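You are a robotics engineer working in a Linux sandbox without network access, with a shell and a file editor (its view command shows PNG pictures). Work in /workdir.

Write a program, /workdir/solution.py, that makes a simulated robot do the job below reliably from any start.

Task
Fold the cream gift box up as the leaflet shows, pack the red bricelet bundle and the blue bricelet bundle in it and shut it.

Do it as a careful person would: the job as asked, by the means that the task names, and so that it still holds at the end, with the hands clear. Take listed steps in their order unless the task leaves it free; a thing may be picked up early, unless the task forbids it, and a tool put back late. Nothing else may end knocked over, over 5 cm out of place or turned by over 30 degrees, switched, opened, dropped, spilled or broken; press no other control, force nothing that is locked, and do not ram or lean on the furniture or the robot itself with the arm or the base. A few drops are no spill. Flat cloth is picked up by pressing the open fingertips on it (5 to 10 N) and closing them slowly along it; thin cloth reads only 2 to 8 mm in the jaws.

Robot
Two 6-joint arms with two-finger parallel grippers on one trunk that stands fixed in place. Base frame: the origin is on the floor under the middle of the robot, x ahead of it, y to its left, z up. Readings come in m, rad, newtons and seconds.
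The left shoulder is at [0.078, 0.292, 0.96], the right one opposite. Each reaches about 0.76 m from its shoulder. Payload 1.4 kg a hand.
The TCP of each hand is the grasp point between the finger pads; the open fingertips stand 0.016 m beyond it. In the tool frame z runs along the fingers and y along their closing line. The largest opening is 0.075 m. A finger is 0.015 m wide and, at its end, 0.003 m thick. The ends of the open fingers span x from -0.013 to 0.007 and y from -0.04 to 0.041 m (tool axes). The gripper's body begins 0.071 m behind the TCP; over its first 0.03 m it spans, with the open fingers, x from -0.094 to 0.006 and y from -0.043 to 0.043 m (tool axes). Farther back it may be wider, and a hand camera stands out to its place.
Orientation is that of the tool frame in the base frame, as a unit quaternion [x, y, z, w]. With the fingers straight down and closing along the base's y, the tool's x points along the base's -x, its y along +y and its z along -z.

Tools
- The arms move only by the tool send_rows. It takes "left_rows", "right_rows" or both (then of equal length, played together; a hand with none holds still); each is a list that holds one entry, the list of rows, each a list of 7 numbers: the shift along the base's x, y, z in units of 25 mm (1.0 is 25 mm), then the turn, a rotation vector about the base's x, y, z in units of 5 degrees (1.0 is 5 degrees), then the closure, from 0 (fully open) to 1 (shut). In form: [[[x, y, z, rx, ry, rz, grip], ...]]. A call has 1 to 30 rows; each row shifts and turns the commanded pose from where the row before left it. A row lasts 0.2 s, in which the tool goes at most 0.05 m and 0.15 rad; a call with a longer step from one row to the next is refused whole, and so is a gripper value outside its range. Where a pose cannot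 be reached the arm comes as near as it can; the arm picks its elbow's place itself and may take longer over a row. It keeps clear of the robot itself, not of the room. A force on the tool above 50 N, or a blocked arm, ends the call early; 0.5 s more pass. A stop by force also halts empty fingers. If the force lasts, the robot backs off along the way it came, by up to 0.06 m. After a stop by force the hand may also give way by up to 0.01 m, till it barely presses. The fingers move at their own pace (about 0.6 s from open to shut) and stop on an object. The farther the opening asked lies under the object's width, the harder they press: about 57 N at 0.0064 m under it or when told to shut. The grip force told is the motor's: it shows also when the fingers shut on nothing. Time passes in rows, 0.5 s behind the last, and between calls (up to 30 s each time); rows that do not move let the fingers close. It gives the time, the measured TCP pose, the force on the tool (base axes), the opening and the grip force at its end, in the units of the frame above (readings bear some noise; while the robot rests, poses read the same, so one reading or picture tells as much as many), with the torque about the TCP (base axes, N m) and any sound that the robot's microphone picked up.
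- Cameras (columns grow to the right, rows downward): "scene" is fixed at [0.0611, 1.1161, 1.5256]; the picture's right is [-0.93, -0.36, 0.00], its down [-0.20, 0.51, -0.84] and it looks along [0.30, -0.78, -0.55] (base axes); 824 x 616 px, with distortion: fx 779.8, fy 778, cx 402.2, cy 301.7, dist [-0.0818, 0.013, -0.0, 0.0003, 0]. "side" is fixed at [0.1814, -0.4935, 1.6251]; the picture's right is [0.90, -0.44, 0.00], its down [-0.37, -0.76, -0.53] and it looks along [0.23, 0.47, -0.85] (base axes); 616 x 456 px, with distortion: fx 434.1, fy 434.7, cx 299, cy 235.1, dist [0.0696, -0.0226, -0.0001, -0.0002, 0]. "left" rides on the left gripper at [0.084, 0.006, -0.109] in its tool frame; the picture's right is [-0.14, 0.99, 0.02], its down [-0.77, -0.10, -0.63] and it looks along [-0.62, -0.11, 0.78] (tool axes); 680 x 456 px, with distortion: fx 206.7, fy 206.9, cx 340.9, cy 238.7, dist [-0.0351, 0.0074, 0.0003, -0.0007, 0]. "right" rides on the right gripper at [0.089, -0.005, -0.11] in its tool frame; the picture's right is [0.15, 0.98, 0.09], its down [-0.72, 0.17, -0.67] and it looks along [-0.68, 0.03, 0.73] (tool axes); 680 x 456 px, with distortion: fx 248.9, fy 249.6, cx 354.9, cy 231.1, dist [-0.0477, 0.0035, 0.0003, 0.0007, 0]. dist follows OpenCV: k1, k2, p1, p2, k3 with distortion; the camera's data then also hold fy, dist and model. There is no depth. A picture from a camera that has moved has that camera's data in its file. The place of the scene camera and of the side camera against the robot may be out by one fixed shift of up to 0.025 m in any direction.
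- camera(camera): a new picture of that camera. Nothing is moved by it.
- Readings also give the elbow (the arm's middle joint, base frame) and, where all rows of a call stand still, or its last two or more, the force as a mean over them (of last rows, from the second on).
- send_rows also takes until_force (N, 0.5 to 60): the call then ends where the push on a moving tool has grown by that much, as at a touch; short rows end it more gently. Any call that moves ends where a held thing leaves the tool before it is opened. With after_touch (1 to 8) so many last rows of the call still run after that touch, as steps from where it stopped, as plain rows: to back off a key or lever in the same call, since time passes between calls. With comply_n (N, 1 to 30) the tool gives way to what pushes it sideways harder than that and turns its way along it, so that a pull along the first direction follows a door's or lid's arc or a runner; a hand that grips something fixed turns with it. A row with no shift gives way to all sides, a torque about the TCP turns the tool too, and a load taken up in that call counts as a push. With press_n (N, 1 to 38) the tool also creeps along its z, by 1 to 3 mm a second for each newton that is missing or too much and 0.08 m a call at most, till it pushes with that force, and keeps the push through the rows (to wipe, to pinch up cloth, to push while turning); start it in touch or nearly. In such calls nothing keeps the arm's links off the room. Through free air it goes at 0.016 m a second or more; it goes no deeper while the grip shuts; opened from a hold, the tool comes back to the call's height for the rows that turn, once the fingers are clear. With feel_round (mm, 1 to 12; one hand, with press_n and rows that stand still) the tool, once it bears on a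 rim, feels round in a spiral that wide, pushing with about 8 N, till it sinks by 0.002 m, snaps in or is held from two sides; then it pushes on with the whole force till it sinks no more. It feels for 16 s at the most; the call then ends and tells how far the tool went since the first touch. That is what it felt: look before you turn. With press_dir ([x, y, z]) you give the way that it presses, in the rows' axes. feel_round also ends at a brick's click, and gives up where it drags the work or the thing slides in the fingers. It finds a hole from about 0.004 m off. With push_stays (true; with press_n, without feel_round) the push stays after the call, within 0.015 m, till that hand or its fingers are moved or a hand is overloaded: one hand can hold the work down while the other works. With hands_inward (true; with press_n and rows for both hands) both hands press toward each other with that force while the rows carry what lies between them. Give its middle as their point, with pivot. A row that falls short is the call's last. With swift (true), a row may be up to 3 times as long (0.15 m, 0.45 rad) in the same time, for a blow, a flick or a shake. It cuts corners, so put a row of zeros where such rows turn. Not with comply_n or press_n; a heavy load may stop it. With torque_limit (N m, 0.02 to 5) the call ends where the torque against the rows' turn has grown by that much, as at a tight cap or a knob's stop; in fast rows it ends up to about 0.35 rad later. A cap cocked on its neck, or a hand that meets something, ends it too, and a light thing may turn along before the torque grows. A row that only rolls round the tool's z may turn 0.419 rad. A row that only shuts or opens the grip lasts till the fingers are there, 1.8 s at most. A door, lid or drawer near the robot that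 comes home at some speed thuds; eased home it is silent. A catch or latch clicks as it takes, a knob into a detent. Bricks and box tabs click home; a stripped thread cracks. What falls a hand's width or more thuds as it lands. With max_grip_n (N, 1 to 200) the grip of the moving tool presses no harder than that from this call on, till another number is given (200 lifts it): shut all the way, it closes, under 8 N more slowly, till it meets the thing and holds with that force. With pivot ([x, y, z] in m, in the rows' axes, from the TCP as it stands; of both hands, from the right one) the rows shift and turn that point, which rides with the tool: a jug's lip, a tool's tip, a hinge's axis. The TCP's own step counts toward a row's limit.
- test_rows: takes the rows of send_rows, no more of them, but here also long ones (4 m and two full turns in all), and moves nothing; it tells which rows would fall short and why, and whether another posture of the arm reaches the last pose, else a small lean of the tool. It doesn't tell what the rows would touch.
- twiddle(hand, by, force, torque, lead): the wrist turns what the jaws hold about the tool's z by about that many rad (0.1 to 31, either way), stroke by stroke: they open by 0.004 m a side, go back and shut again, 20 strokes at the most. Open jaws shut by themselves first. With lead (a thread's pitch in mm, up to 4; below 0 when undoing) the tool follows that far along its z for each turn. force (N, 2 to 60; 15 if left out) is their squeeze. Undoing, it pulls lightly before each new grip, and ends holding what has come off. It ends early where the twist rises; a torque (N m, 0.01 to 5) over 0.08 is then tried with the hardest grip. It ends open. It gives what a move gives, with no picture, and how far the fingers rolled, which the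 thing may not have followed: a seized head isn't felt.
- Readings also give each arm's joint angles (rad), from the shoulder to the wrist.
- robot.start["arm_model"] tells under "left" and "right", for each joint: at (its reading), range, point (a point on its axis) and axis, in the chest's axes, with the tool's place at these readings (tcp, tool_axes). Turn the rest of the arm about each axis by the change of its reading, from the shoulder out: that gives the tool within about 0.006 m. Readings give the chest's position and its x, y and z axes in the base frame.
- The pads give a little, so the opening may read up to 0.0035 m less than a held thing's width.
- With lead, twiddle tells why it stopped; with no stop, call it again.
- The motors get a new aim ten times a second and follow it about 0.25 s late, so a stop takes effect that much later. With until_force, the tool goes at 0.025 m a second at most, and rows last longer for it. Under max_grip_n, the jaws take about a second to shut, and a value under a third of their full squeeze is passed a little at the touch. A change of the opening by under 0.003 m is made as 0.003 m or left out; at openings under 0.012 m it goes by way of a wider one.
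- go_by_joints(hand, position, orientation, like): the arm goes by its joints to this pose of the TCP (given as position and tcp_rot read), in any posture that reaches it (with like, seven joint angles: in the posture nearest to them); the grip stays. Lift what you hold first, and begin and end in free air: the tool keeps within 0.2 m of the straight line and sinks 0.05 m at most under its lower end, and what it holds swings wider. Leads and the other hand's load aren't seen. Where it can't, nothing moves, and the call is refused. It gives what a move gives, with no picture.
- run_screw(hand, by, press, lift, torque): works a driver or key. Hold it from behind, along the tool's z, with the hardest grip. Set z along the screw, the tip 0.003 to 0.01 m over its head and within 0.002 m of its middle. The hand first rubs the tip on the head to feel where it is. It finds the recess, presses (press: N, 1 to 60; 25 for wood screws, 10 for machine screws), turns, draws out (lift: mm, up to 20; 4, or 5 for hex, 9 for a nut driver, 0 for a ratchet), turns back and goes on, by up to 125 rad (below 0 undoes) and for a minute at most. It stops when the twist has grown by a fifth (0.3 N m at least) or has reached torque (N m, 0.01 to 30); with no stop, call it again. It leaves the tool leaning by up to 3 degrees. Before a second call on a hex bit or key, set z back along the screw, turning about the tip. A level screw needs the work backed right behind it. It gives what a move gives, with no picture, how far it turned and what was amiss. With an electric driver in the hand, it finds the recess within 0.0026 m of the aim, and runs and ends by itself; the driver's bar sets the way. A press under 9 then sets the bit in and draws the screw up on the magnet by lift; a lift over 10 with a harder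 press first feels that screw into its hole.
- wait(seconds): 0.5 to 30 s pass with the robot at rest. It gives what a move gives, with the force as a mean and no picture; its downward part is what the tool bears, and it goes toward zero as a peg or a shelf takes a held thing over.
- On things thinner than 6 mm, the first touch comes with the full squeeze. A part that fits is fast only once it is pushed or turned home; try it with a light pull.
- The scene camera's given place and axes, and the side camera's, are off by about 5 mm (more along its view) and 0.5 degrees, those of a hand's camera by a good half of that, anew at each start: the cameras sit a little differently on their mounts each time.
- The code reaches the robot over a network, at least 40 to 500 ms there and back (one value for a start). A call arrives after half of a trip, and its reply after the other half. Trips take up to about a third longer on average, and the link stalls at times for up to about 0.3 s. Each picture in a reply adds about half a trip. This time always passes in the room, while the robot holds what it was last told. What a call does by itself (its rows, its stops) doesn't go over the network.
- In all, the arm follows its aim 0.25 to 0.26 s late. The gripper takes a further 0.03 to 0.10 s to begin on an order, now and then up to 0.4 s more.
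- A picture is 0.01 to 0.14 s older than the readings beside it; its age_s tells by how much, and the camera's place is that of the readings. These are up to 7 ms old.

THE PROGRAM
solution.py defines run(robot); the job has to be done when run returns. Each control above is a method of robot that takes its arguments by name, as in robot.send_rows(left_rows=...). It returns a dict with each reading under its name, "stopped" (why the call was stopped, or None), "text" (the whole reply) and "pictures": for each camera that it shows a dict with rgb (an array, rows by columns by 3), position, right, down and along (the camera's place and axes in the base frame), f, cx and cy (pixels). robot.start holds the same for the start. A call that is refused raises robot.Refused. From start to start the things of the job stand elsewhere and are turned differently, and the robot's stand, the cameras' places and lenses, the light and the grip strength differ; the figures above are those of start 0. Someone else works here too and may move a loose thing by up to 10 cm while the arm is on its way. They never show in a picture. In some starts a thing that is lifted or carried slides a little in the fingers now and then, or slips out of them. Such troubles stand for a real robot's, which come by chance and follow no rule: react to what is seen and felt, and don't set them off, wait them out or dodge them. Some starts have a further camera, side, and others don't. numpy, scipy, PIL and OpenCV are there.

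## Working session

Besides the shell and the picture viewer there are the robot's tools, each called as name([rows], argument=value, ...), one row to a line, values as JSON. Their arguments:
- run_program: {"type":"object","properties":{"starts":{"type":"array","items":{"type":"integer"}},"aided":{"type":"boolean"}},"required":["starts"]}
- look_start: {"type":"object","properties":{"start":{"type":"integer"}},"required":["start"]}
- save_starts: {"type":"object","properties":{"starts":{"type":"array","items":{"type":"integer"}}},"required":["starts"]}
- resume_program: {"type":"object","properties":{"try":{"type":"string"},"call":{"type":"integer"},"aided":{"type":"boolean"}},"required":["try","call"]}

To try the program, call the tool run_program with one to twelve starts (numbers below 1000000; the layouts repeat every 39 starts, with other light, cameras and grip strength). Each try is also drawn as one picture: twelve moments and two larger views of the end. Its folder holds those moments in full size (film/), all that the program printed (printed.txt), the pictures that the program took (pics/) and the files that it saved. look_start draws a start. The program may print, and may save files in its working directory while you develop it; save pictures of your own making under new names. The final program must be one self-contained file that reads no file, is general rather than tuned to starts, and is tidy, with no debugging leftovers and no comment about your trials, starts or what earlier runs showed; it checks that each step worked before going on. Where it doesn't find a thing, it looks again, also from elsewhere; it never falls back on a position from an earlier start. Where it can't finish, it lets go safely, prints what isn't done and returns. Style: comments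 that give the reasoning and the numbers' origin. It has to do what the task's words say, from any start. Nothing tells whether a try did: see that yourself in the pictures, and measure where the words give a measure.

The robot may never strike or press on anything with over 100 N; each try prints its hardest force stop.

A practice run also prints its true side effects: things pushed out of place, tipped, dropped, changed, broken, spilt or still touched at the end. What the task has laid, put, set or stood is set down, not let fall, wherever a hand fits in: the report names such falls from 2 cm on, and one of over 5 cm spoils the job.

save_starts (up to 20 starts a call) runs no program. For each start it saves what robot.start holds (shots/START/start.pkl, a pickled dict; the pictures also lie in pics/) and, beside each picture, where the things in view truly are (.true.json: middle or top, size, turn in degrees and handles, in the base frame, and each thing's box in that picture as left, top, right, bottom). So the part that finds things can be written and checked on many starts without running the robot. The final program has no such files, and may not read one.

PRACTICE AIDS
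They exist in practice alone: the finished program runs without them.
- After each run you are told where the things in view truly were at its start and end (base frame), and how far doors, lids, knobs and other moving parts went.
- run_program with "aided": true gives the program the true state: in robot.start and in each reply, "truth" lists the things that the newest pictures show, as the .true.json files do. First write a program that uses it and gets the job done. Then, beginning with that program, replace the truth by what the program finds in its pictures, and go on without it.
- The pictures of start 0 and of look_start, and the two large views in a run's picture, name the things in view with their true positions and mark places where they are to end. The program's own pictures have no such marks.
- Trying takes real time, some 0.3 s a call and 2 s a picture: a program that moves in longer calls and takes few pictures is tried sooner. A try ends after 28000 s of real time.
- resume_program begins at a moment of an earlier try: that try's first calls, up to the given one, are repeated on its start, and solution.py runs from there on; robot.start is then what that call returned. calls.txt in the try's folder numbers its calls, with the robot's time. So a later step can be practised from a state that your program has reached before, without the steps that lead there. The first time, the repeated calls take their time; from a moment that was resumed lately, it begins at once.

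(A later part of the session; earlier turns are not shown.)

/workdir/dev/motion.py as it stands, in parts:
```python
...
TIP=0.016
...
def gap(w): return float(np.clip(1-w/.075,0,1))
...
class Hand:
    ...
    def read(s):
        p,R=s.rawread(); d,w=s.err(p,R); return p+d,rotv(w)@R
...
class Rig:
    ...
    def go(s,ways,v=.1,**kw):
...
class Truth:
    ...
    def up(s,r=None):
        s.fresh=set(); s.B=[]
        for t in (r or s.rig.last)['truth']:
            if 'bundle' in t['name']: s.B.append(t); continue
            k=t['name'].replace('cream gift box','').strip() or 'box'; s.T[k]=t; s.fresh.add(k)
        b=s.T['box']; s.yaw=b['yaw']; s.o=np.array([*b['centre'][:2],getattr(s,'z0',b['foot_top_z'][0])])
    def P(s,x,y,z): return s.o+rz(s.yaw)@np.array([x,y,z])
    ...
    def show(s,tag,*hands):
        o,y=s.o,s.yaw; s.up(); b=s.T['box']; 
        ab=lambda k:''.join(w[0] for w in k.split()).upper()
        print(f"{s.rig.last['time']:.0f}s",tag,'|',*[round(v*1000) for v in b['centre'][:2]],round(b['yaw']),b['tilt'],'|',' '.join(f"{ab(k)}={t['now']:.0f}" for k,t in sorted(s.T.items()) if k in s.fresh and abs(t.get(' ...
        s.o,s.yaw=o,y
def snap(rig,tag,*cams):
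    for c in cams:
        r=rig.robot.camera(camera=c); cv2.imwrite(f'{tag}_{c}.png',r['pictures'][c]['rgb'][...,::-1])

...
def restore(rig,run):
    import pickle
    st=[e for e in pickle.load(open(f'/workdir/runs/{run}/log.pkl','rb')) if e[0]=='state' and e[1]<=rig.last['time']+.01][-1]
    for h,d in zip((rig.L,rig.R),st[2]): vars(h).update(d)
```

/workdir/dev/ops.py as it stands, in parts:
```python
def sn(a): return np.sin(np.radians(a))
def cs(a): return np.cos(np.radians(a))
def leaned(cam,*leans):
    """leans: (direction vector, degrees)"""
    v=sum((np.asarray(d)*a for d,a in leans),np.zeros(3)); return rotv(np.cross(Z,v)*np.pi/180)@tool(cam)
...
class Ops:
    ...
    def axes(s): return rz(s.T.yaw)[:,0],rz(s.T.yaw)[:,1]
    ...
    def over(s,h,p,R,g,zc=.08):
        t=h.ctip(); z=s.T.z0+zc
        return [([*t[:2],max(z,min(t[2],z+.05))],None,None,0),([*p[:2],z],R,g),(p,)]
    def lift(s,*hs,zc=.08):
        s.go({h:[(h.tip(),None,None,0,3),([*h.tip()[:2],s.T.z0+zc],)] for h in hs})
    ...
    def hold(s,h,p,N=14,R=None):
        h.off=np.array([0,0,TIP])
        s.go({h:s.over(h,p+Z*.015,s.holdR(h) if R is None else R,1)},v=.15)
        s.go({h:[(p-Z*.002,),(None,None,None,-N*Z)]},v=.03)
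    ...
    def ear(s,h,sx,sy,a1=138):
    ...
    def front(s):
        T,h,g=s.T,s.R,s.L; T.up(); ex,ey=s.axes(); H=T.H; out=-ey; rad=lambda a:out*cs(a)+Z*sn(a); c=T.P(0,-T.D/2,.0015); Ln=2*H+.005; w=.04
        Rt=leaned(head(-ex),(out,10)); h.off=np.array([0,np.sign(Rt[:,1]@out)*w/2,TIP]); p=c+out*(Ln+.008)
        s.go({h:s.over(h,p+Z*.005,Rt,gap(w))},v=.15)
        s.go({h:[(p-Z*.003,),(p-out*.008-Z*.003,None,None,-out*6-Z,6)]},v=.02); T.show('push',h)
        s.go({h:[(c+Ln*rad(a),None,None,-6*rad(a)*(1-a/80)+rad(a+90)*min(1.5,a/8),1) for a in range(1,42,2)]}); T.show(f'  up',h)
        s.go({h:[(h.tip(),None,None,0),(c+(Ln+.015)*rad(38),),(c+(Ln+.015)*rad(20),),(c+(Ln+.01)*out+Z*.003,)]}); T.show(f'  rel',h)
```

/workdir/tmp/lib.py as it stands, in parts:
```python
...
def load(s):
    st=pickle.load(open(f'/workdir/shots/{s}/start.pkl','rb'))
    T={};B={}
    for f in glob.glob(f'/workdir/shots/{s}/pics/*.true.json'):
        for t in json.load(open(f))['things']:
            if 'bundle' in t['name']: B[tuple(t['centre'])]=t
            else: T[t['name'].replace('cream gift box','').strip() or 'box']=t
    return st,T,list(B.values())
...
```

```bash
cd /workdir && cat dev/motion.py dev/ik.py dev/cal.py
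```

```text
import numpy as np, cv2
from scipy.spatial.transform import Rotation as Rot
TIP=0.016
Z=np.array([0,0,1.])
def rotv(v): return Rot.from_rotvec(np.asarray(v,float)).as_matrix()
def rz(deg): return rotv(Z*np.radians(deg))
def logr(R): return Rot.from_matrix(R).as_rotvec()
def hdir(deg): return np.array([np.cos(np.radians(deg)),np.sin(np.radians(deg)),0])
def tool(cam,lean_dir=0,lean=0):
    """fingers down, camera towards heading cam; body leans towards lean_dir by lean degrees"""
    x=hdir(cam); R=np.column_stack([x,np.cross(-Z,x),-Z])
    return rotv(np.cross(Z,hdir(lean_dir))*np.radians(lean))@R
def wrench(f): f=np.atleast_1d(np.asarray(f,float)); return np.r_[f,np.zeros(6-len(f))]
def gap(w): return float(np.clip(1-w/.075,0,1))
def ints(v): return ','.join(str(int(round(x))) for x in v)
class Hand:
    def __init__(s,rig,name):
        s.rig=rig; s.name=name; s.off=np.array([0,0,TIP]); s.F=np.zeros(6); s.slip=np.zeros(6); s.q=None; s.grip=0. if rig.last[name+'_gripper_width']>.05 else 1.
        s.cal=np.array(CAL[int(round(rig.last['truth'][0]['size'][0]*1000)),name]); s.sync()
    def err(s,p,R):
        q=ik(s.name,p,R); P,A=chain(s.name,q); return np.cross(A,p-P).T@s.cal[:6]+s.cal[6:9],A.T@s.cal[:6]+s.cal[9:]
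    def toraw(s,p,R):
        q,S=p,R
        for i in range(2):
            d,w=s.err(q,S); q,S=p-d,rotv(-w)@R
        return q,S
    def rawread(s):
        r=s.rig.last; return np.array(r[s.name+'_position']),Rot.from_quat(r[s.name+'_tcp_rot']).as_matrix()
    def read(s):
        p,R=s.rawread(); d,w=s.err(p,R); return p+d,rotv(w)@R
    def sync(s): s.F=np.zeros(6); s.p,s.R=s.read(); s.raw=s.rawread()
    def tip(s):
        p,R=s.read(); return p+R@s.off
    def ctip(s): return s.p+s.R@s.off
    def force(s): return np.array(s.rig.last[s.name+'_wrist_force'])
    def plan(s,way,v):
        out=[]; t,R,g,F=s.ctip(),s.R,s.grip,s.F
        for w in way:
            w=list(w)+[None]*4
            t1=t if w[0] is None else np.asarray(w[0],float); R1=R if w[1] is None else w[1]; g1=g if w[2] is None else w[2]; F1=F if w[3] is None else wrench(w[3])
            rv=logr(R1@R.T)
            n=w[4] or int(max(1,np.ceil(np.linalg.norm(t1-t)/(v*.2)-1e-6),np.ceil(np.linalg.norm(rv)/min(.11,v*2)),np.ceil(np.linalg.norm(F1-F)/2)))
            for i in range(1,n+1):
                Ri=rotv(rv*i/n)@R; out.append((t+(t1-t)*i/n-Ri@s.off,Ri,g+(g1-g)*i/n,F+(F1-F)*i/n))
            t,R,g,F=t1,R1,g1,F1
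        return out
    def command(s,p,R,F):
        p,R=s.toraw(p,R); q=ik(s.name,p,R)
        if s.q is not None: s.slip=np.clip(s.slip+(q-s.q)/.006,-1,1)
        s.q=q; dq=BAND*s.slip+BIAS+jac(s.name,q,p+R@s.off).T@F/KP
        m=np.minimum(q+dq-LIMITS[:,0],LIMITS[:,1]-q-dq); m[2]=min(q[2],q[2]+dq[2])-.26
        if m.min()<0: raise SystemExit(print('LIMIT',s.name,m.argmin()+1,p.round(3)))
        p0,R0=fk(s.name,q); p1,R1=fk(s.name,q+dq)
        return p+p1-p0,R1@R0.T@R
BAND=np.array([5,14,12,7,7,6])/1000; BIAS=np.array([-1,0,-7,6,0,-3])/1000; KP=np.array([80,80,80,10,10,10.])
class Rig:
    def __init__(s,robot):
        s.robot=robot; s.last=robot.start; s.L=Hand(s,'left'); s.R=Hand(s,'right')
    def go(s,ways,v=.1,**kw):
        plans={h:h.plan(w,v) for h,w in ways.items()}
        n=max(map(len,plans.values()))
        for p in plans.values(): p+= [p[-1]]*(n-len(p))
        for i in range(0,n,30):
            a={}
            for h,p in plans.items():
                rows=[]
                for (q,R,g,F) in p[i:i+30]:
                    h.F=F; raw=h.command(q,R,F); rows.append([*((raw[0]-h.raw[0])/.025),*(np.degrees(logr(raw[1]@h.raw[1].T))/5),g]); h.p,h.R,h.grip,h.raw=q,R,g,raw; LOG.append(('cmd',h.name,ik(h.name,*raw)))
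                a[h.name+'_rows']=[np.array(rows).tolist()]
            s.last=s.robot.send_rows(**a,**kw)
            LOG.append(('state',s.last['time'],[{k:v for k,v in vars(h).items() if k!='rig'} for h in (s.L,s.R)]))
            LOG.append(('read',{k:v for k,v in s.last.items() if k!='pictures'}))
            if 'short' in s.last['text']: raise SystemExit(print('   !!',[l[:6]+l[60:] for l in s.last['text'].split('\n') if 'short' in l]))
            ex=[l for l in s.last['text'].split('\n') if 'sound' in l or 'click' in l or 'heard' in l]
            if ex: print('   SOUND',ex)
            if s.last['stopped']:
                if 'until_force' not in kw: print('   STOP',s.last['stopped'])
                for h in plans:
                    if 'until_force' in kw:
                        z=h.read()[0][2]; h.p=np.array([*h.p[:2],z]); h.raw=h.toraw(h.p,h.R)
                    else: h.sync()
                return False
        return True
class Truth:
    def __init__(s,rig):
        s.rig=rig; s.T={}; s.up()
        b=s.T['box']; s.W,s.D=b['size'][:2]; s.z0=b['foot_top_z'][0]
        k=[k for k in('left side','right side','front wall','back wall') if k in s.T]
        s.H=np.mean([2*np.linalg.norm(np.subtract(s.T[q]['centre'],s.T[q]['pivot'])) for q in k])
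    def up(s,r=None):
        s.fresh=set(); s.B=[]
        for t in (r or s.rig.last)['truth']:
            if 'bundle' in t['name']: s.B.append(t); continue
            k=t['name'].replace('cream gift box','').strip() or 'box'; s.T[k]=t; s.fresh.add(k)
        b=s.T['box']; s.yaw=b['yaw']; s.o=np.array([*b['centre'][:2],getattr(s,'z0',b['foot_top_z'][0])])
    def P(s,x,y,z): return s.o+rz(s.yaw)@np.array([x,y,z])
    def loc(s,p): return rz(-s.yaw)@(p-s.o)
    def tool(s,cam,ld=0,l=0): return rz(s.yaw)@tool(cam,ld,l)
    def show(s,tag,*hands):
        o,y=s.o,s.yaw; s.up(); b=s.T['box']; 
        ab=lambda k:''.join(w[0] for w in k.split()).upper()
        print(f"{s.rig.last['time']:.0f}s",tag,'|',*[round(v*1000) for v in b['centre'][:2]],round(b['yaw']),b['tilt'],'|',' '.join(f"{ab(k)}={t['now']:.0f}" for k,t in sorted(s.T.items()) if k in s.fresh and abs(t.get('now',0))>.5),'|',*[f"{h.name[0]} {ints(s.loc(h.tip())*1000)} F{ints(rz(-s.yaw)@h.force())} w{s.rig.last[h.name+'_gripper_width']*1000:.0f}/{s.rig.last[h.name+'_finger_force']:.0f}" for h in hands])
        s.o,s.yaw=o,y
def snap(rig,tag,*cams):
    for c in cams:
        r=rig.robot.camera(camera=c); cv2.imwrite(f'{tag}_{c}.png',r['pictures'][c]['rgb'][...,::-1])

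def settle(rig,h,target,tol=.0015,n=4):
    for i in range(n):
        e=target-h.tip()
        if np.linalg.norm(e)<tol: break
        rig.go({h:[(h.ctip()+.8*e,),(None,)]})
def press(rig,h,z,d=.012):
    t=h.ctip().copy(); t[2]+=z-h.tip()[2]-d; rig.go({h:[(t,)]},v=.03); return h.tip()[2]
LOG=[]
def run(robot):
    import pickle
    try: main(robot)
    except SystemExit: pass
    finally: pickle.dump(LOG,open('log.pkl','wb'))
def resumed(rig,dz=.07):
    """after resume_program: lift both hands, then make the commanded pose known"""
    rig.go({h:[(h.ctip()+Z*dz,)] for h in (rig.L,rig.R)})
    for h in (rig.L,rig.R): h.sync()

def restore(rig,run):
    import pickle
    st=[e for e in pickle.load(open(f'/workdir/runs/{run}/log.pkl','rb')) if e[0]=='state' and e[1]<=rig.last['time']+.01][-1]
    for h,d in zip((rig.L,rig.R),st[2]): vars(h).update(d)
LIMITS=np.array([[-2.58,3.01],[-1.535,2.059],[.035,3.05],[-1.535,1.535],[.035,3.106],[-2.059,2.059]])
def ik(name,tcp,R):
    sg=1 if name=='right' else -1
    w=tcp-.166*R[:,2]-.044*R[:,0]-np.array([.06,-.3*sg,.96])
    a=np.arctan2(w[1],w[0]); rad=np.array([np.cos(a),np.sin(a),0]); lat=np.cross(Z,rad)
    z=R[:,2]; phi=np.arctan2(z@rad,z[2])%(2*np.pi); b=np.arcsin(z@lat)
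    r=np.hypot(w[0],w[1])-.02-.074*np.sin(phi); h=w[2]-.074*np.cos(phi)
    l1,l2=.264,.2522; c=(r*r+h*h-l1*l1-l2*l2)/(2*l1*l2)
    c=np.clip(c,-1,1)
    e=np.arccos(c); q2=np.arctan2(r,h)-np.arctan2(l2*np.sin(e),l1+l2*c); q3=e+.240
    x0=rad*np.cos(phi)-Z*np.sin(phi)
    roll=np.arctan2(np.cross(x0,R[:,0])@z,x0@R[:,0])
    return np.array([a*sg,q2,q3,phi-q2-q3,np.pi/2-b*sg,roll*sg])
def margin(name,tip,R):
    q=ik(name,tip-TIP*R[:,2],R)
    if q is None: return -1.,0
    m=np.minimum(q-LIMITS[:,0],LIMITS[:,1]-q); m[2]=min(m[2],q[2]-.45); return m.min(),int(m.argmin())+1
def chain(name,q):
    sg=1 if name=='right' else -1
    a=q[0]*sg; rad=np.array([np.cos(a),np.sin(a),0]); lat=np.cross(Z,rad); u=lambda t:rad*np.sin(t)+Z*np.cos(t)
    p1=np.array([.06,-.3*sg,.96]); p2=p1+.02*rad; p3=p2+.264*u(q[1]); p4=p3+.2522*u(q[1]+q[2]-.24); phi=q[1]+q[2]+q[3]; p5=p4+.074*u(phi)
    b=(np.pi/2-q[4])*sg; z=u(phi)*np.cos(b)+lat*np.sin(b); x0=u(phi+np.pi/2)
    return np.array([p1,p2,p3,p4,p5,p5]),np.array([Z,lat,lat,lat,x0,z])
def jac(name,q,p):
    sg=1 if name=='right' else -1
    P,A=chain(name,q); A=A*np.array([sg,1,1,1,sg,sg])[:,None]; return np.r_[np.cross(A,p-P).T,A.T]
def fk(name,q):
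    P,A=chain(name,q); z=A[5]; x=rotv(z*q[5]*(1 if name=='right' else -1))@A[4]
    return P[5]+.166*z+.044*x,np.column_stack([x,np.cross(z,x),z])
CAL={(151, 'left'): [0.01901, 0.01552, 0.00587, -0.09835, 0.01982, -0.00721, -0.02208, -0.00258, 0.00342, -0.0027, -0.01557, -0.01446], (151, 'right'): [0.00063, 0.02268, 0.0108, 0.01774, -0.00639, -0.03478, 0.01215, 0.0012, 0.00461, 0.00068, -0.01128, -0.00418], (159, 'left'): [-0.00599, -0.00483, 0.012, 0.04868, -0.01647, -0.01155, 0.01449, -0.00064, -0.00231, -0.00186, -0.00687, 0.00643], (159, 'right'): [-0.01431, -0.00456, 0.01809, -0.00871, -0.04946, 0.02276, 0.00051, -0.00259, -0.00412, -0.00378, -0.01129, 0.00142], (148, 'left'): [0.00883, 0.00458, -0.00608, 0.00239, 0.0242, 0.00267, -0.00048, -0.0003, -0.00458, -0.00108, -0.0074, -0.00248], (148, 'right'): [0.00217, -0.00557, 0.02039, -0.0179, -0.0093, -0.03585, 0.00097, 0.00062, -0.0019, -0.00126, -0.00998, -0.00466]}
```

```bash
cd /workdir && cat dev/ops.py dev/e11.py dev/e9.py; cat mk.sh
```

```text
def sn(a): return np.sin(np.radians(a))
def cs(a): return np.cos(np.radians(a))
def leaned(cam,*leans):
    """leans: (direction vector, degrees)"""
    v=sum((np.asarray(d)*a for d,a in leans),np.zeros(3)); return rotv(np.cross(Z,v)*np.pi/180)@tool(cam)
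def head(v): return np.degrees(np.arctan2(v[1],v[0]))
class Ops:
    def __init__(s,robot):
        s.rig=rig=Rig(robot); s.L,s.R=rig.L,rig.R; s.T=Truth(rig); s.go=rig.go
    def axes(s): return rz(s.T.yaw)[:,0],rz(s.T.yaw)[:,1]
    def side(s,h): return s.axes()[1]*(1 if h is s.L else -1)
    def over(s,h,p,R,g,zc=.08):
        t=h.ctip(); z=s.T.z0+zc
        return [([*t[:2],max(z,min(t[2],z+.05))],None,None,0),([*p[:2],z],R,g),(p,)]
    def lift(s,*hs,zc=.08):
        s.go({h:[(h.tip(),None,None,0,3),([*h.tip()[:2],s.T.z0+zc],)] for h in hs})
    def holdR(s,h): sd=s.side(h); ex=s.axes()[0]; return leaned(head(-ex+sd*.1),(sd,38),(-ex,8))
    def hold(s,h,p,N=14,R=None):
        h.off=np.array([0,0,TIP])
        s.go({h:s.over(h,p+Z*.015,s.holdR(h) if R is None else R,1)},v=.15)
        s.go({h:[(p-Z*.002,),(None,None,None,-N*Z)]},v=.03)
    def park(s,h):
        s.go({h:s.over(h,np.array([.36,.4*(1 if h is s.L else -1),s.T.z0+.12]),tool(180,180,10),1,.12)},v=.2)
    def drag(s,o,yaw):
        T,L,R=s.T,s.L,s.R; T.up(); pts={R:np.array([0,-.02,-.002]),L:np.array([0,.22,-.002])}
        for h in pts: s.hold(h,T.P(*pts[h]),5)
        s.go({h:[(np.r_[o,T.z0]+rz(yaw)@pts[h],None,None,None,15)] for h in pts}); s.lift(L,R); T.show('drag'); T.up()
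    def wall(s,h,g,hinge,out,H,a1,P=11,Ft=4,N=24,sl=24,w=.04,cam=None,press=0):
        T=s.T; sd=s.side(h) if cam is None else cam; rad=lambda a:out*cs(a)+Z*sn(a)
        Rt=leaned(head(sd),(sd,sl)); Rt=rotv(np.cross(Z,out)*np.radians(8))@Rt
        h.off=np.array([0,np.sign(Rt[:,1]@out)*w/2,TIP]); p=hinge+out*(H+.008)
        s.go({h:s.over(h,p+Z*.005,Rt,gap(w),.06)},v=.15); N0=g.F.copy()
        s.go({h:[(p-Z*.002,),(p-out*.008-Z*.001,None,None,-out*5,6),(None,None,None,-out*P-Z,4)],g:[(None,None,None,-N*Z,8),(None,None,None,-N*Z+out*max(P-6,0),4)]},v=.02); T.show(f'push {P}',h)
        c=h.tip(); c[2]=hinge[2]+.001; c=c-out*H
        s.go({h:[(c+H*rad(a),None,None,-(P-max(0,a-25)*.08)*rad(a)+rad(a+90)*Ft*min(1.3,a/10),1) for a in range(2,54,3)]}); T.show(f'  up',h)
        d=.28*H; low=lambda a:c+H*rad(a)-d*rad(82)
        s.go({h:[(h.tip(),None,None,0),(h.tip()+out*.006+Z*.004,),(c+(H+.012)*rad(30),),(c+(H+.01)*out+Z*.003,)],g:[(None,None,None,-N*Z,7)]}); T.show(f'  rel',h)
        s.go({h:[(low(20),None,None,-out*5+Z,5)]+[(low(a),None,None,-5*cs(a)*rad(a)+Ft*rad(a+90),1) for a in range(22,83,5)]+[(c+(H-d-.003)*rad(a),None,None,Ft*rad(a+90),1) for a in range(85,a1+1,5)]+[(None,None,None,(Ft+press)*rad(a1+90))]}); T.show(f'  sweep {a1}',h)
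        s.go({h:[(h.tip(),None,None,0),(c+rad(125)*(H-d),),(c+rad(95)*(H-d),),(c+rad(80)*(H+.015),)],g:[(None,None,None,N0,5)]},v=.05); T.show('  rel')
    def ear(s,h,sx,sy,a1=138):
        T=s.T; T.up(); g=s.L if h is s.R else s.R; s.hold(g,T.P(sx*(T.W/2-.008),-sy*.045,0),14,leaned(head(s.side(g)),(s.side(g),24)))
        ex,ey=s.axes(); c=lambda z:T.P(sx*(T.W/2+z*.3),sy*(T.D/2-.003),z)
        rad=lambda a:sy*ey*cs(a)-sx*ex*sn(a); sd=s.side(h); h.off=np.array([0,0,TIP])
        def Rt(a): f=np.clip((a-30)/90,0,1); d=sd*cs(35*f)+sx*ex*sn(35*f); return leaned(head(d),(d,15),(-ex,10*(1-f) if sx<0 else 3+10*f))
        pt=lambda a:c(np.interp(a,[60,120],[.014,T.H-.018]))+rad(a)*np.interp(a,[60,120],[.044,.036])
        s.go({h:s.over(h,pt(0)+sx*ex*.032,Rt(0),1)},v=.15)
        s.go({h:[(pt(0),)]+[(pt(a),Rt(a),None,np.interp(a,[0,10,60,120],[0,2.5,2.5,1.5])*rad(a+80),1) for a in range(3,a1+1,5)]},v=.05); T.show(f'ear {sx} {sy}',h)
        s.go({h:[(pt(a)+Z*(a1-a)*.0006,None,None,0) for a in range(a1,60,-15)]+[(c(.08)+sd*.05,)]},v=.05); s.lift(g)
    def front(s):
        T,h,g=s.T,s.R,s.L; T.up(); ex,ey=s.axes(); H=T.H; out=-ey; rad=lambda a:out*cs(a)+Z*sn(a); c=T.P(0,-T.D/2,.0015); Ln=2*H+.005; w=.04
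        Rt=leaned(head(-ex),(out,10)); h.off=np.array([0,np.sign(Rt[:,1]@out)*w/2,TIP]); p=c+out*(Ln+.008)
        s.go({h:s.over(h,p+Z*.005,Rt,gap(w))},v=.15)
        s.go({h:[(p-Z*.003,),(p-out*.008-Z*.003,None,None,-out*6-Z,6)]},v=.02); T.show('push',h)
        s.go({h:[(c+Ln*rad(a),None,None,-6*rad(a)*(1-a/80)+rad(a+90)*min(1.5,a/8),1) for a in range(1,42,2)]}); T.show(f'  up',h)
        s.go({h:[(h.tip(),None,None,0),(c+(Ln+.015)*rad(38),),(c+(Ln+.015)*rad(20),),(c+(Ln+.01)*out+Z*.003,)]}); T.show(f'  rel',h)
def main(robot):
    o=Ops(robot); L,R,T=o.L,o.R,o.T; W,D,H=T.W,T.D,T.H; restore(o.rig,'029_start9'); ex,ey=o.axes()
    o.lift(L); o.park(L)
    o.ear(L,1,1); o.ear(L,-1,1); o.park(R)
    o.ear(R,-1,-1); o.ear(R,1,-1); o.hold(L,T.P(0,0.04,0),14,leaned(180,(ey,22))); o.front(); snap(o.rig,'a','left','right','scene')
def main(robot):
    o=Ops(robot); L,R,T=o.L,o.R,o.T; W,D,H=T.W,T.D,T.H
    o.drag([.39,-.10],0); ex,ey=o.axes(); o.park(R)
    o.hold(L,T.P(.045,.02,0)); o.wall(R,L,T.P(-W/2,0,0),-ex,H,145)
    o.lift(L); o.park(R); T.up(); o.hold(L,T.P(-.04,0.025,0)); o.wall(R,L,T.P(W/2,-.01,0),ex,H,145)
    o.lift(L); o.park(L); T.up(); o.hold(R,T.P(0,-0.02,0),14)
    o.ear(L,1,1); o.ear(L,-1,1); o.lift(R); o.park(R); o.hold(L,T.P(0,0.02,0),14,leaned(180,(ey,22)))
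    o.ear(R,1,-1); o.ear(R,-1,-1); o.front(); snap(o.rig,'a','left','right','scene')
cd /workdir; cat dev/motion.py dev/ik.py dev/cal.py dev/ops.py dev/$1.py > solution.py
```

resume_program(try="029_start9", call=26, aided=true)

```text
start 9: the program ran to its end; ended at 208 s after 40 calls; force stops 0; side effects: gift box on the floor; picture: runs/030_start9/film.png
truly, at the start (base frame, m): cream gift box middle [0.405, -0.016, 0.738], turned 6.0 degrees; bricelet bundle middle [0.553, -0.382, 0.749], turned -113.0 degrees; cream gift box inside top [0.405, -0.015, 0.739], turned 6.0 degrees; bricelet bundle middle [0.401, 0.48, 0.749], turned -152.0 degrees; cream gift box lid middle [0.384, 0.196, 0.738], turned to 0.0 degrees (shut 90.0, open 0.0); cream gift box left lid wing middle [0.293, 0.191, 0.738], turned to 0.0 degrees (shut 90.0, open 0.0); cream gift box back wall middle [0.394, 0.093, 0.738], turned to -0.0 degrees (shut 90.0, open 0.0); cream gift box left back ear middle [0.294, 0.082, 0.738], turned to 0.0 degrees (shut 90.0, open 0.0); cream gift box lid flap middle [0.375, 0.296, 0.738], turned to 0.0 degrees (shut 90.0, open 0.0); cream gift box right lid wing middle [0.475, 0.209, 0.738], turned to 0.0 degrees (shut 90.0, open 0.0); cream gift box right back ear middle [0.495, 0.102, 0.738], turned to 0.0 degrees (shut 90.0, open 0.0); cream gift box left side middle [0.304, -0.026, 0.738], turned to -0.0 degrees (shut 90.0, open 0.0); cream gift box right side middle [0.506, -0.007, 0.738], turned to -0.0 degrees (shut 90.0, open 0.0); cream gift box front wall middle [0.416, -0.125, 0.738], turned to -0.0 degrees (shut 90.0, open 0.0); cream gift box left front ear middle [0.315, -0.134, 0.738], turned to -0.0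 degrees (shut 90.0, open 0.0); cream gift box inner wall middle [0.421, -0.182, 0.738], turned to -0.0 degrees (shut 90.0, open 0.0)
truly, at the end (base frame, m): cream gift box middle [0.367, -0.098, -0.002], turned -5.0 degrees; bricelet bundle middle [0.553, -0.382, 0.749], turned -113.0 degrees; cream gift box inside top [0.368, -0.096, -0.001], turned -5.0 degrees; bricelet bundle middle [0.401, 0.48, 0.749], turned -152.0 degrees
truly, parts that move: cream gift box lid turns from 90 (shut) to 0 (open) degrees: 0 at the start, 0 to 0 on the way, 0 at the end; cream gift box left lid wing turns from 90 (shut) to 0 (open) degrees: 0 at the start, 0 to 0 on the way, 0 at the end; cream gift box back wall turns from 90 (shut) to 0 (open) degrees: -0 at the start, -0 to -0 on the way, -0 at the end; cream gift box left back ear turns from 90 (shut) to 0 (open) degrees: 0 at the start, -7.9 to 0 on the way, -0.9 at the end; cream gift box lid flap turns from 90 (shut) to 0 (open) degrees: 0 at the start, 0 to 0 on the way, 0 at the end; cream gift box right lid wing turns from 90 (shut) to 0 (open) degrees: 0 at the start, -0.6 to 0.1 on the way, -0.6 at the end; cream gift box right back ear turns from 90 (shut) to 0 (open) degrees: 0 at the start, -3 to 1.5 on the way, -2.9 at the end; cream gift box left side turns from 90 (shut) to 0 (open) degrees: -0 at the start, -0 to 138.6 on the way, 72.8 at the end
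106s ear 1 1 | 322 -101 -4 0 | LBE=-1 LFE=-1 LS=74 RBE=2 RFE=-1 RS=80 | l 129,72,40 F-10,9,2 w0/45
129s ear -1 1 | 199 -158 -12 30 | LBE=-1 LFE=-1 LS=73 RBE=-3 RFE=-1 RLW=-1 RS=60 | l 40,118,35 F-3,4,1 w0/46
   SOUND ['heard: thud']
157s ear -1 -1 | 367 -98 -5 0 |  | r -50,-62,33 F8,-5,-2 w0/45
179s ear 1 -1 | 367 -98 -5 0 |  | r 63,-53,39 F-7,-7,6 w0/45
200s push | 367 -98 -5 0 |  | r -4,-178,-3 F-3,-4,6 w40/1
205s   up | 367 -98 -5 0 |  | r 4,-147,73 F-1,-1,-3 w40/0
207s   rel | 367 -98 -5 0 |  | r -1,-200,4 F1,0,2 w40/0
```

View /workdir/runs/030_start9/film.png

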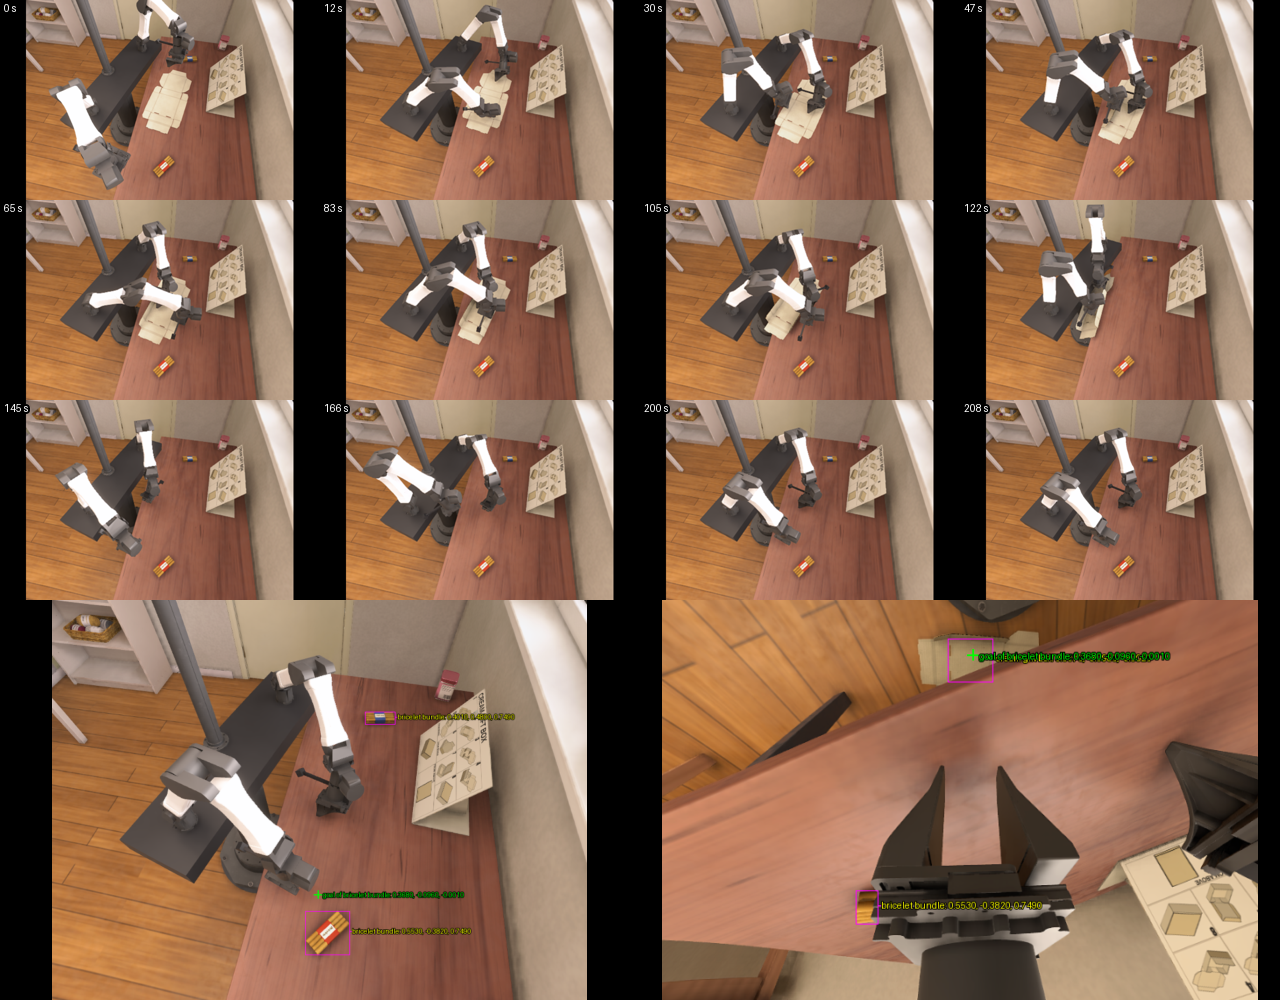

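```bash
cd /workdir && cat runs/029_start9/printed.txt; cat runs/030_start9/printed.txt
```

```text
18s drag | 398 -89 0 0 |  |
33s push 11 | 398 -89 0 0 |  | r -122,-5,3 F-10,-2,10 w41/5
37s   up | 402 -90 1 0 | LS=48 | r -105,-5,41 F-12,0,0 w41/4
40s   rel | 402 -91 1 0 | LS=14 | r -137,-2,4 F1,0,5 w40/0
48s   sweep 145 | 402 -91 1 0 | LBE=-8 LFE=-8 LS=139 | r -47,2,26 F-10,-2,9 w40/2
50s   rel | 402 -91 1 0 | LBE=-1 LFE=-1 LS=74 |
69s push 11 | 402 -91 1 0 | LBE=-1 LFE=-1 LS=74 | r 120,-10,-4 F2,-3,-1 w41/6
73s   up | 402 -92 1 0 | LBE=-1 LFE=-1 LS=74 RS=100 | r 64,-11,47 F9,1,6 w40/0
76s   rel | 402 -92 1 0 | LBE=-1 LFE=-1 LS=74 RBE=-1 RFE=-1 RS=47 | r 132,-9,10 F-9,-1,1 w40/0
84s   sweep 145 | 402 -92 1 0 | LBE=-1 LFE=-1 LS=74 RBE=-1 RFE=-1 RS=135 | r 49,-9,23 F7,0,3 w40/1
86s   rel | 402 -92 1 0 | LBE=-1 LFE=-1 LS=74 RBE=-1 RFE=-1 RS=74 |
110s ear 1 1 | 400 -94 2 0 | FW=1 LBE=-1 LFE=-1 LS=74 RBE=1 RFE=-1 RS=116 | l 73,44,40 F-6,5,0 w0/45
124s ear -1 1 | 400 -94 2 0 | BW=-1 FW=1 LBE=16 LFE=-1 LS=99 L=1 RBE=1 RFE=-1 RS=74 | l -83,90,29 F-3,10,2 w0/45
149s ear 1 -1 | 399 -94 2 0 | LBE=6 LFE=-1 LS=74 RBE=1 RFE=144 RS=65 WT=1 | r 70,-51,36 F-5,-3,0 w0/40
162s ear -1 -1 | 400 -93 2 0 | LBE=6 LFE=7 LS=96 RBE=1 RFE=74 RS=65 WT=1 | r -87,-90,29 F3,-8,3 w0/40
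170s push | 400 -93 2 0 | LBE=6 LFE=7 LS=74 RBE=1 RFE=74 RS=65 | r -3,-186,-4 F0,-6,1 w40/2
175s   up | 400 -93 2 0 | LBE=6 LFE=7 LS=69 RBE=1 RFE=74 RS=65 | r 1,-148,73 F-2,-1,-3 w40/0
177s   rel | 400 -93 2 0 | LBE=6 LFE=7 LS=69 RBE=1 RFE=74 RS=65 | r -1,-200,4 F-1,1,3 w40/0
106s ear 1 1 | 322 -101 -4 0 | LBE=-1 LFE=-1 LS=74 RBE=2 RFE=-1 RS=80 | l 129,72,40 F-10,9,2 w0/45
129s ear -1 1 | 199 -158 -12 30 | LBE=-1 LFE=-1 LS=73 RBE=-3 RFE=-1 RLW=-1 RS=60 | l 40,118,35 F-3,4,1 w0/46
   SOUND ['heard: thud']
157s ear -1 -1 | 367 -98 -5 0 |  | r -50,-62,33 F8,-5,-2 w0/45
179s ear 1 -1 | 367 -98 -5 0 |  | r 63,-53,39 F-7,-7,6 w0/45
200s push | 367 -98 -5 0 |  | r -4,-178,-3 F-3,-4,6 w40/1
205s   up | 367 -98 -5 0 |  | r 4,-147,73 F-1,-1,-3 w40/0
207s   rel | 367 -98 -5 0 |  | r -1,-200,4 F1,0,2 w40/0
```

```bash
cd /workdir && cat > tmp/lv.py <<'E'
import sys,pickle,glob,numpy as np
from scipy.spatial.transform import Rotation as Rot
d=glob.glob(f'/workdir/runs/{int(sys.argv[1]):03d}_start'+(sys.argv[4] if len(sys.argv)>4 else '*'))[0]
t0,t1=float(sys.argv[2]),float(sys.argv[3])
ab=lambda k:''.join(w[0] for w in k.split()).upper()
for e in pickle.load(open(d+'/log.pkl','rb')):
    if e[0]!='read' or not t0<=e[1]['time']<=t1: continue
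    r=e[1]; s=f"{r['time']:.1f} "
    for t in r.get('truth',[]):
        k=t['name'].replace('cream gift box','').strip()
        if k=='': s+=f"box {np.round(np.array(t['centre'])*1000).astype(int)} {t['yaw']:.0f} t{t['tilt']} "
    for t in sorted(r.get('truth',[]),key=lambda t:t['name']):
        if abs(t.get('now',0))>1.5: s+=f"{ab(t['name'].replace('cream gift box',''))}={t['now']:.0f} "
    for h in('left','right'):
        p=np.array(r[h+'_position'])+Rot.from_quat(r[h+'_tcp_rot']).apply([0,0,.016])
        s+=f"|{h[0]} "+','.join(f'{x*1000:.0f}' for x in p)+' F'+','.join(f'{x:.0f}' for x in r[h+'_wrist_force'])
    print(s)
E
python3 tmp/lv.py 30 0 110; sed -n 24,32p runs/030_start9/calls.txt | cut -c1-150
```

```text
85.9 box [400 -91 738] 1 t0 LS=74 RBE=-2 RFE=-2 RS=136 |l 361,-49,814 F1,0,-3|r 427,-98,769 F7,2,4
89.4 box [399 -91 738] 1 t0 LS=74 RBE=-2 RFE=-2 RS=136 |l 361,395,860 F-4,-3,-0|r 427,-98,768 F7,-0,3
91.4 box [357 -85 738] -7 t0 LS=74 RS=80 |l 361,395,860 F-4,-2,-0|r 465,-136,757 F-6,-1,1
94.0 box [357 -85 738] -7 t0 LS=74 RS=80 |l 361,395,860 F-4,-3,-0|r 466,-138,738 F2,0,15
98.4 box [357 -85 738] -7 t0 LS=74 RS=80 |l 510,44,756 F6,-3,2|r 465,-138,738 F2,1,16
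105.0 box [ 322 -101  738] -4 t0 LS=74 RS=80 |l 461,-28,778 F-8,7,1|r 465,-138,738 F1,1,14
106.0 box [ 322 -101  738] -4 t0 LS=74 RS=80 |l 459,-26,780 F-9,10,2|r 465,-137,738 F2,-0,14
24 76.1 s send_rows
25 82.7 s send_rows
26 83.7 s send_rows
27 85.9 s send_rows
28 89.4 s send_rows
29 91.4 s send_rows
30 94.0 s send_rows
31 98.4 s send_rows
32 105.0 s send_rows
```

```bash
cd /workdir && python3 - <<'E'
s=open('dev/motion.py').read()
s=s.replace("s.robot=robot; s.last=robot.start;","s.robot=robot; s.n=0; s.last=robot.start;")
s=s.replace("s.last=s.robot.send_rows(**a,**kw)\n","s.last=s.robot.send_rows(**a,**kw); s.n+=1\n")
s=s.replace("""print(f"{s.rig.last['time']:.0f}s",tag""","""print(f"#{s.rig.n}",tag""")
s=s.replace("r=rig.robot.camera(camera=c);","rig.n+=1; r=rig.robot.camera(camera=c);")
s=s.replace("def restore(rig,run):\n    import pickle\n","def restore(rig,run,n):\n    import pickle\n    rig.n=n\n")
open('dev/motion.py','w').write(s)
s=open('dev/ops.py').read()
a=s.index("    def ear("); b=s.index("    def front(")
s=s[:a]+'''    def ear(s,h,sx,sy,a1=148,aw=81,r=.032):
        T=s.T; T.up(); ex,ey=s.axes(); h.off=np.array([0,0,TIP])
        u=sx*ex*cs(aw)+Z*sn(aw); n=-sx*ex*sn(aw)+Z*cs(aw); c=T.P(sx*T.W/2,sy*(T.D/2-.003),.0015)+u*(T.H-.024)
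        rad=lambda a:sy*ey*cs(a)+n*sn(a)
        Rt=lambda a:np.column_stack([sx*rad(a),np.cross(-u,sx*rad(a)),-u])
        s.go({h:s.over(h,c+r*rad(0)+u*.04,Rt(0),gap(.04))},v=.15)
        s.go({h:[(c+r*rad(0),),(None,None,1,None,4)]},v=.06); T.show(f'ear {sx} {sy}',h)
        s.go({h:[(c+r*rad(a),Rt(a),None,np.r_[0,0,0,np.cross(rad(0),rad(90))*.07],1) for a in np.linspace(0,a1,22)]+[(None,)]}); T.show(f'  twist',h)
        s.go({h:[(c+r*rad(a),Rt(a),None,0,1) for a in np.linspace(a1,88,9)]+[(None,None,gap(.02),None,3),(c+r*rad(88)+u*.045,)]}); T.show(f'  rel')
'''+s[b:]
open('dev/ops.py','w').write(s)
E
cat > dev/e11.py <<'E'
def main(robot):
    o=Ops(robot); L,R,T=o.L,o.R,o.T; W,D,H=T.W,T.D,T.H; restore(o.rig,'029_start9',27); ex,ey=o.axes()
    o.lift(L,R); o.hold(L,T.P(0,.2,0),10,leaned(180,(ey,22)))
    o.ear(R,1,-1); o.ear(R,-1,-1); o.ear(R,-1,1); o.lift(L); o.hold(R,T.P(0,-.15,0),10,leaned(180,(-ey,22)))
    o.ear(L,1,1); o.lift(R); o.hold(L,T.P(0,0.04,0),14,leaned(180,(ey,22))); o.front(); snap(o.rig,'a','left','right','scene')
E
sh mk.sh e11
```

```text
(no output)
```

resume_program(try="029_start9", call=27, aided=true)

```text
start 9: the program crashed; ended at 119 s after 11 calls; force stops 0; side effects: gift box lid is still touched; gift box left front ear is still touched; picture: runs/031_start9/film.png
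truly, at the start (base frame, m): cream gift box middle [0.405, -0.016, 0.738], turned 6.0 degrees; bricelet bundle middle [0.553, -0.382, 0.749], turned -113.0 degrees; cream gift box inside top [0.405, -0.015, 0.739], turned 6.0 degrees; bricelet bundle middle [0.401, 0.48, 0.749], turned -152.0 degrees; cream gift box lid middle [0.384, 0.196, 0.738], turned to 0.0 degrees (shut 90.0, open 0.0); cream gift box left lid wing middle [0.293, 0.191, 0.738], turned to 0.0 degrees (shut 90.0, open 0.0); cream gift box back wall middle [0.394, 0.093, 0.738], turned to -0.0 degrees (shut 90.0, open 0.0); cream gift box left back ear middle [0.294, 0.082, 0.738], turned to 0.0 degrees (shut 90.0, open 0.0); cream gift box lid flap middle [0.375, 0.296, 0.738], turned to 0.0 degrees (shut 90.0, open 0.0); cream gift box right lid wing middle [0.475, 0.209, 0.738], turned to 0.0 degrees (shut 90.0, open 0.0); cream gift box right back ear middle [0.495, 0.102, 0.738], turned to 0.0 degrees (shut 90.0, open 0.0); cream gift box left side middle [0.304, -0.026, 0.738], turned to -0.0 degrees (shut 90.0, open 0.0); cream gift box right side middle [0.506, -0.007, 0.738], turned to -0.0 degrees (shut 90.0, open 0.0); cream gift box front wall middle [0.416, -0.125, 0.738], turned to -0.0 degrees (shut 90.0, open 0.0); cream gift box left front ear middle [0.315, -0.134, 0.738], turned to -0.0 degrees (shut 90.0, open 0.0); cream gift box inner wall middle [0.421, -0.182, 0.738], turned to -0.0 degrees (shut 90.0, open 0.0)
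truly, at the end (base frame, m): cream gift box middle [0.401, -0.092, 0.739], turned 1.0 degrees; bricelet bundle middle [0.553, -0.382, 0.749], turned -113.0 degrees; cream gift box inside top [0.401, -0.091, 0.74], turned 1.0 degrees; bricelet bundle middle [0.401, 0.48, 0.749], turned -152.0 degrees; cream gift box left front ear middle [0.336, -0.15, 0.766], turned to 148.2 degrees (shut 90.0, open 0.0); cream gift box lid middle [0.398, 0.122, 0.738], turned to 2.0 degrees (shut 90.0, open 0.0); cream gift box left side middle [0.321, -0.093, 0.764], turned to 81.2 degrees (shut 90.0, open 0.0); cream gift box left lid wing middle [0.307, 0.124, 0.738], turned to 0.0 degrees (shut 90.0, open 0.0); cream gift box right lid wing middle [0.49, 0.126, 0.738], turned to 0.0 degrees (shut 90.0, open 0.0); cream gift box front wall middle [0.402, -0.202, 0.738], turned to 0.6 degrees (shut 90.0, open 0.0); cream gift box back wall middle [0.4, 0.017, 0.739], turned to -2.4 degrees (shut 90.0, open 0.0); cream gift box lid flap middle [0.397, 0.221, 0.738], turned to 0.0 degrees (shut 90.0, open 0.0); cream gift box wall top middle [0.403, -0.231, 0.739], turned to -0.0 degrees (shut 90.0, open 0.0); cream gift box left back ear middle [0.32, 0.016, 0.765], turned to -0.9 degrees (shut 90.0, open 0.0); cream gift box right front ear middle [0.46, -0.179, 0.77], turned to 75.5 degrees (shut 90.0, open 0.0); cream gift box right back ear middle [0.483, 0.018, 0.764], turned to -1.1 degrees (shut 90.0, open 0.0)
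truly, parts that move: cream gift box lid turns from 90 (shut) to 0 (open) degrees: 0 at the start, 0 to 2 on the way, 2 at the end; cream gift box left lid wing turns from 90 (shut) to 0 (open) degrees: 0 at the start, 0 to 0 on the way, 0 at the end; cream gift box back wall turns from 90 (shut) to 0 (open) degrees: -0 at the start, -2.4 to -0 on the way, -2.4 at the end; cream gift box left back ear turns from 90 (shut) to 0 (open) degrees: 0 at the start, -0.9 to 0 on the way, -0.9 at the end; cream gift box lid flap turns from 90 (shut) to 0 (open) degrees: 0 at the start, 0 to 0 on the way, 0 at the end; cream gift box right lid wing turns from 90 (shut) to 0 (open) degrees: 0 at the start, 0 to 0 on the way, 0 at the end; cream gift box right back ear turns from 90 (shut) to 0 (open) degrees: 0 at the start, -1.1 to 0 on the way, -1.1 at the end; cream gift box left side turns from 90 (shut) to 0 (open) degrees: -0 at the start, -0 to 81.2 on the way, 81.2 at the end
#32 ear 1 -1 | 401 -92 1 0 | LBE=-1 RBE=-1 RFE=-1 RS=81 | r 80,-116,25 F-1,0,0 w2/59
#33   twist | 401 -92 1 0 | BW=-2 LBE=-1 L=2 RBE=-1 RFE=145 RS=80 | r 59,-51,28 F3,3,-1 w2/59
#34   rel | 401 -92 1 0 | BW=-1 LBE=-1 L=1 RBE=-1 RFE=76 RS=74 |
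#36 ear -1 -1 | 401 -92 1 0 | BW=-1 LBE=-1 LS=81 L=1 RBE=-1 | r -81,-114,25 F0,0,1 w2/59
#37   twist | 401 -92 1 0 | BW=-2 FW=1 LBE=-1 LFE=148 LS=81 L=2 RBE=-1 RFE=76 | r -62,-51,28 F4,3,-3 w2/59
Traceback (most recent call last):
  File "solution.py", line 118, in run
    try: main(robot)
         ~~~~^^^^^^^
  File "solution.py", line 219, in main
    o.ear(R,1,-1); o.ear(R,-1,-1); o.ear(R,-1,1); o.lift(L); o.hold(R,T.P(0,-.15,0),10,leaned(180,(-ey,22)))
                   ~~~~~^^^^^^^^^
  File "solution.py", line 208, in ear
    s.go({h:[(c+r*rad(a),Rt(a),None,0,1) for a in np.linspace(a1,88,9)]+[(None,None,gap(.02),None,3),(c+r*rad(88)+u*.045,)]}); T.show(f'  rel')
    ~~~~^^^^^^^^^^^^^^^^^^^^^^^^^^^^^^^^^^^^^^^^^^^^^^^^^^^^^^^^^^^^^^^^^^^^^^^^^^^^^^^^^^^^^^^^^^^^^^^^^^^^^^^^^^^^^^^^^^^^^
  File "solution.py", line 70, in go
    s.last=s.robot.send_rows(**a,**kw); s.n+=1
           ~~~~~~~~~~~~~~~~~^^^^^^^^^^
Refused: row 2 steps farther than a row can; nothing moved
```

```bash
cd /workdir && python3 - <<'E'
s=open('dev/motion.py').read()
s=s.replace("""            for i in range(1,n+1):
                Ri=""","""            n=int(max(n,np.ceil(np.linalg.norm(rv)/.13+np.linalg.norm(F1-F)/8),np.ceil(np.linalg.norm(t1-t)/.04)))
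            for i in range(1,n+1):
                Ri=""")
open('dev/motion.py','w').write(s)
E
sed -i 's/a1=148,aw/a1=155,aw/; s/np.linspace(0,a1,22)/np.linspace(0,a1,23)/; s/np.linspace(a1,88,9)/np.linspace(a1,88,11)/' dev/ops.py
sh mk.sh e11
```

```text
(no output)
```

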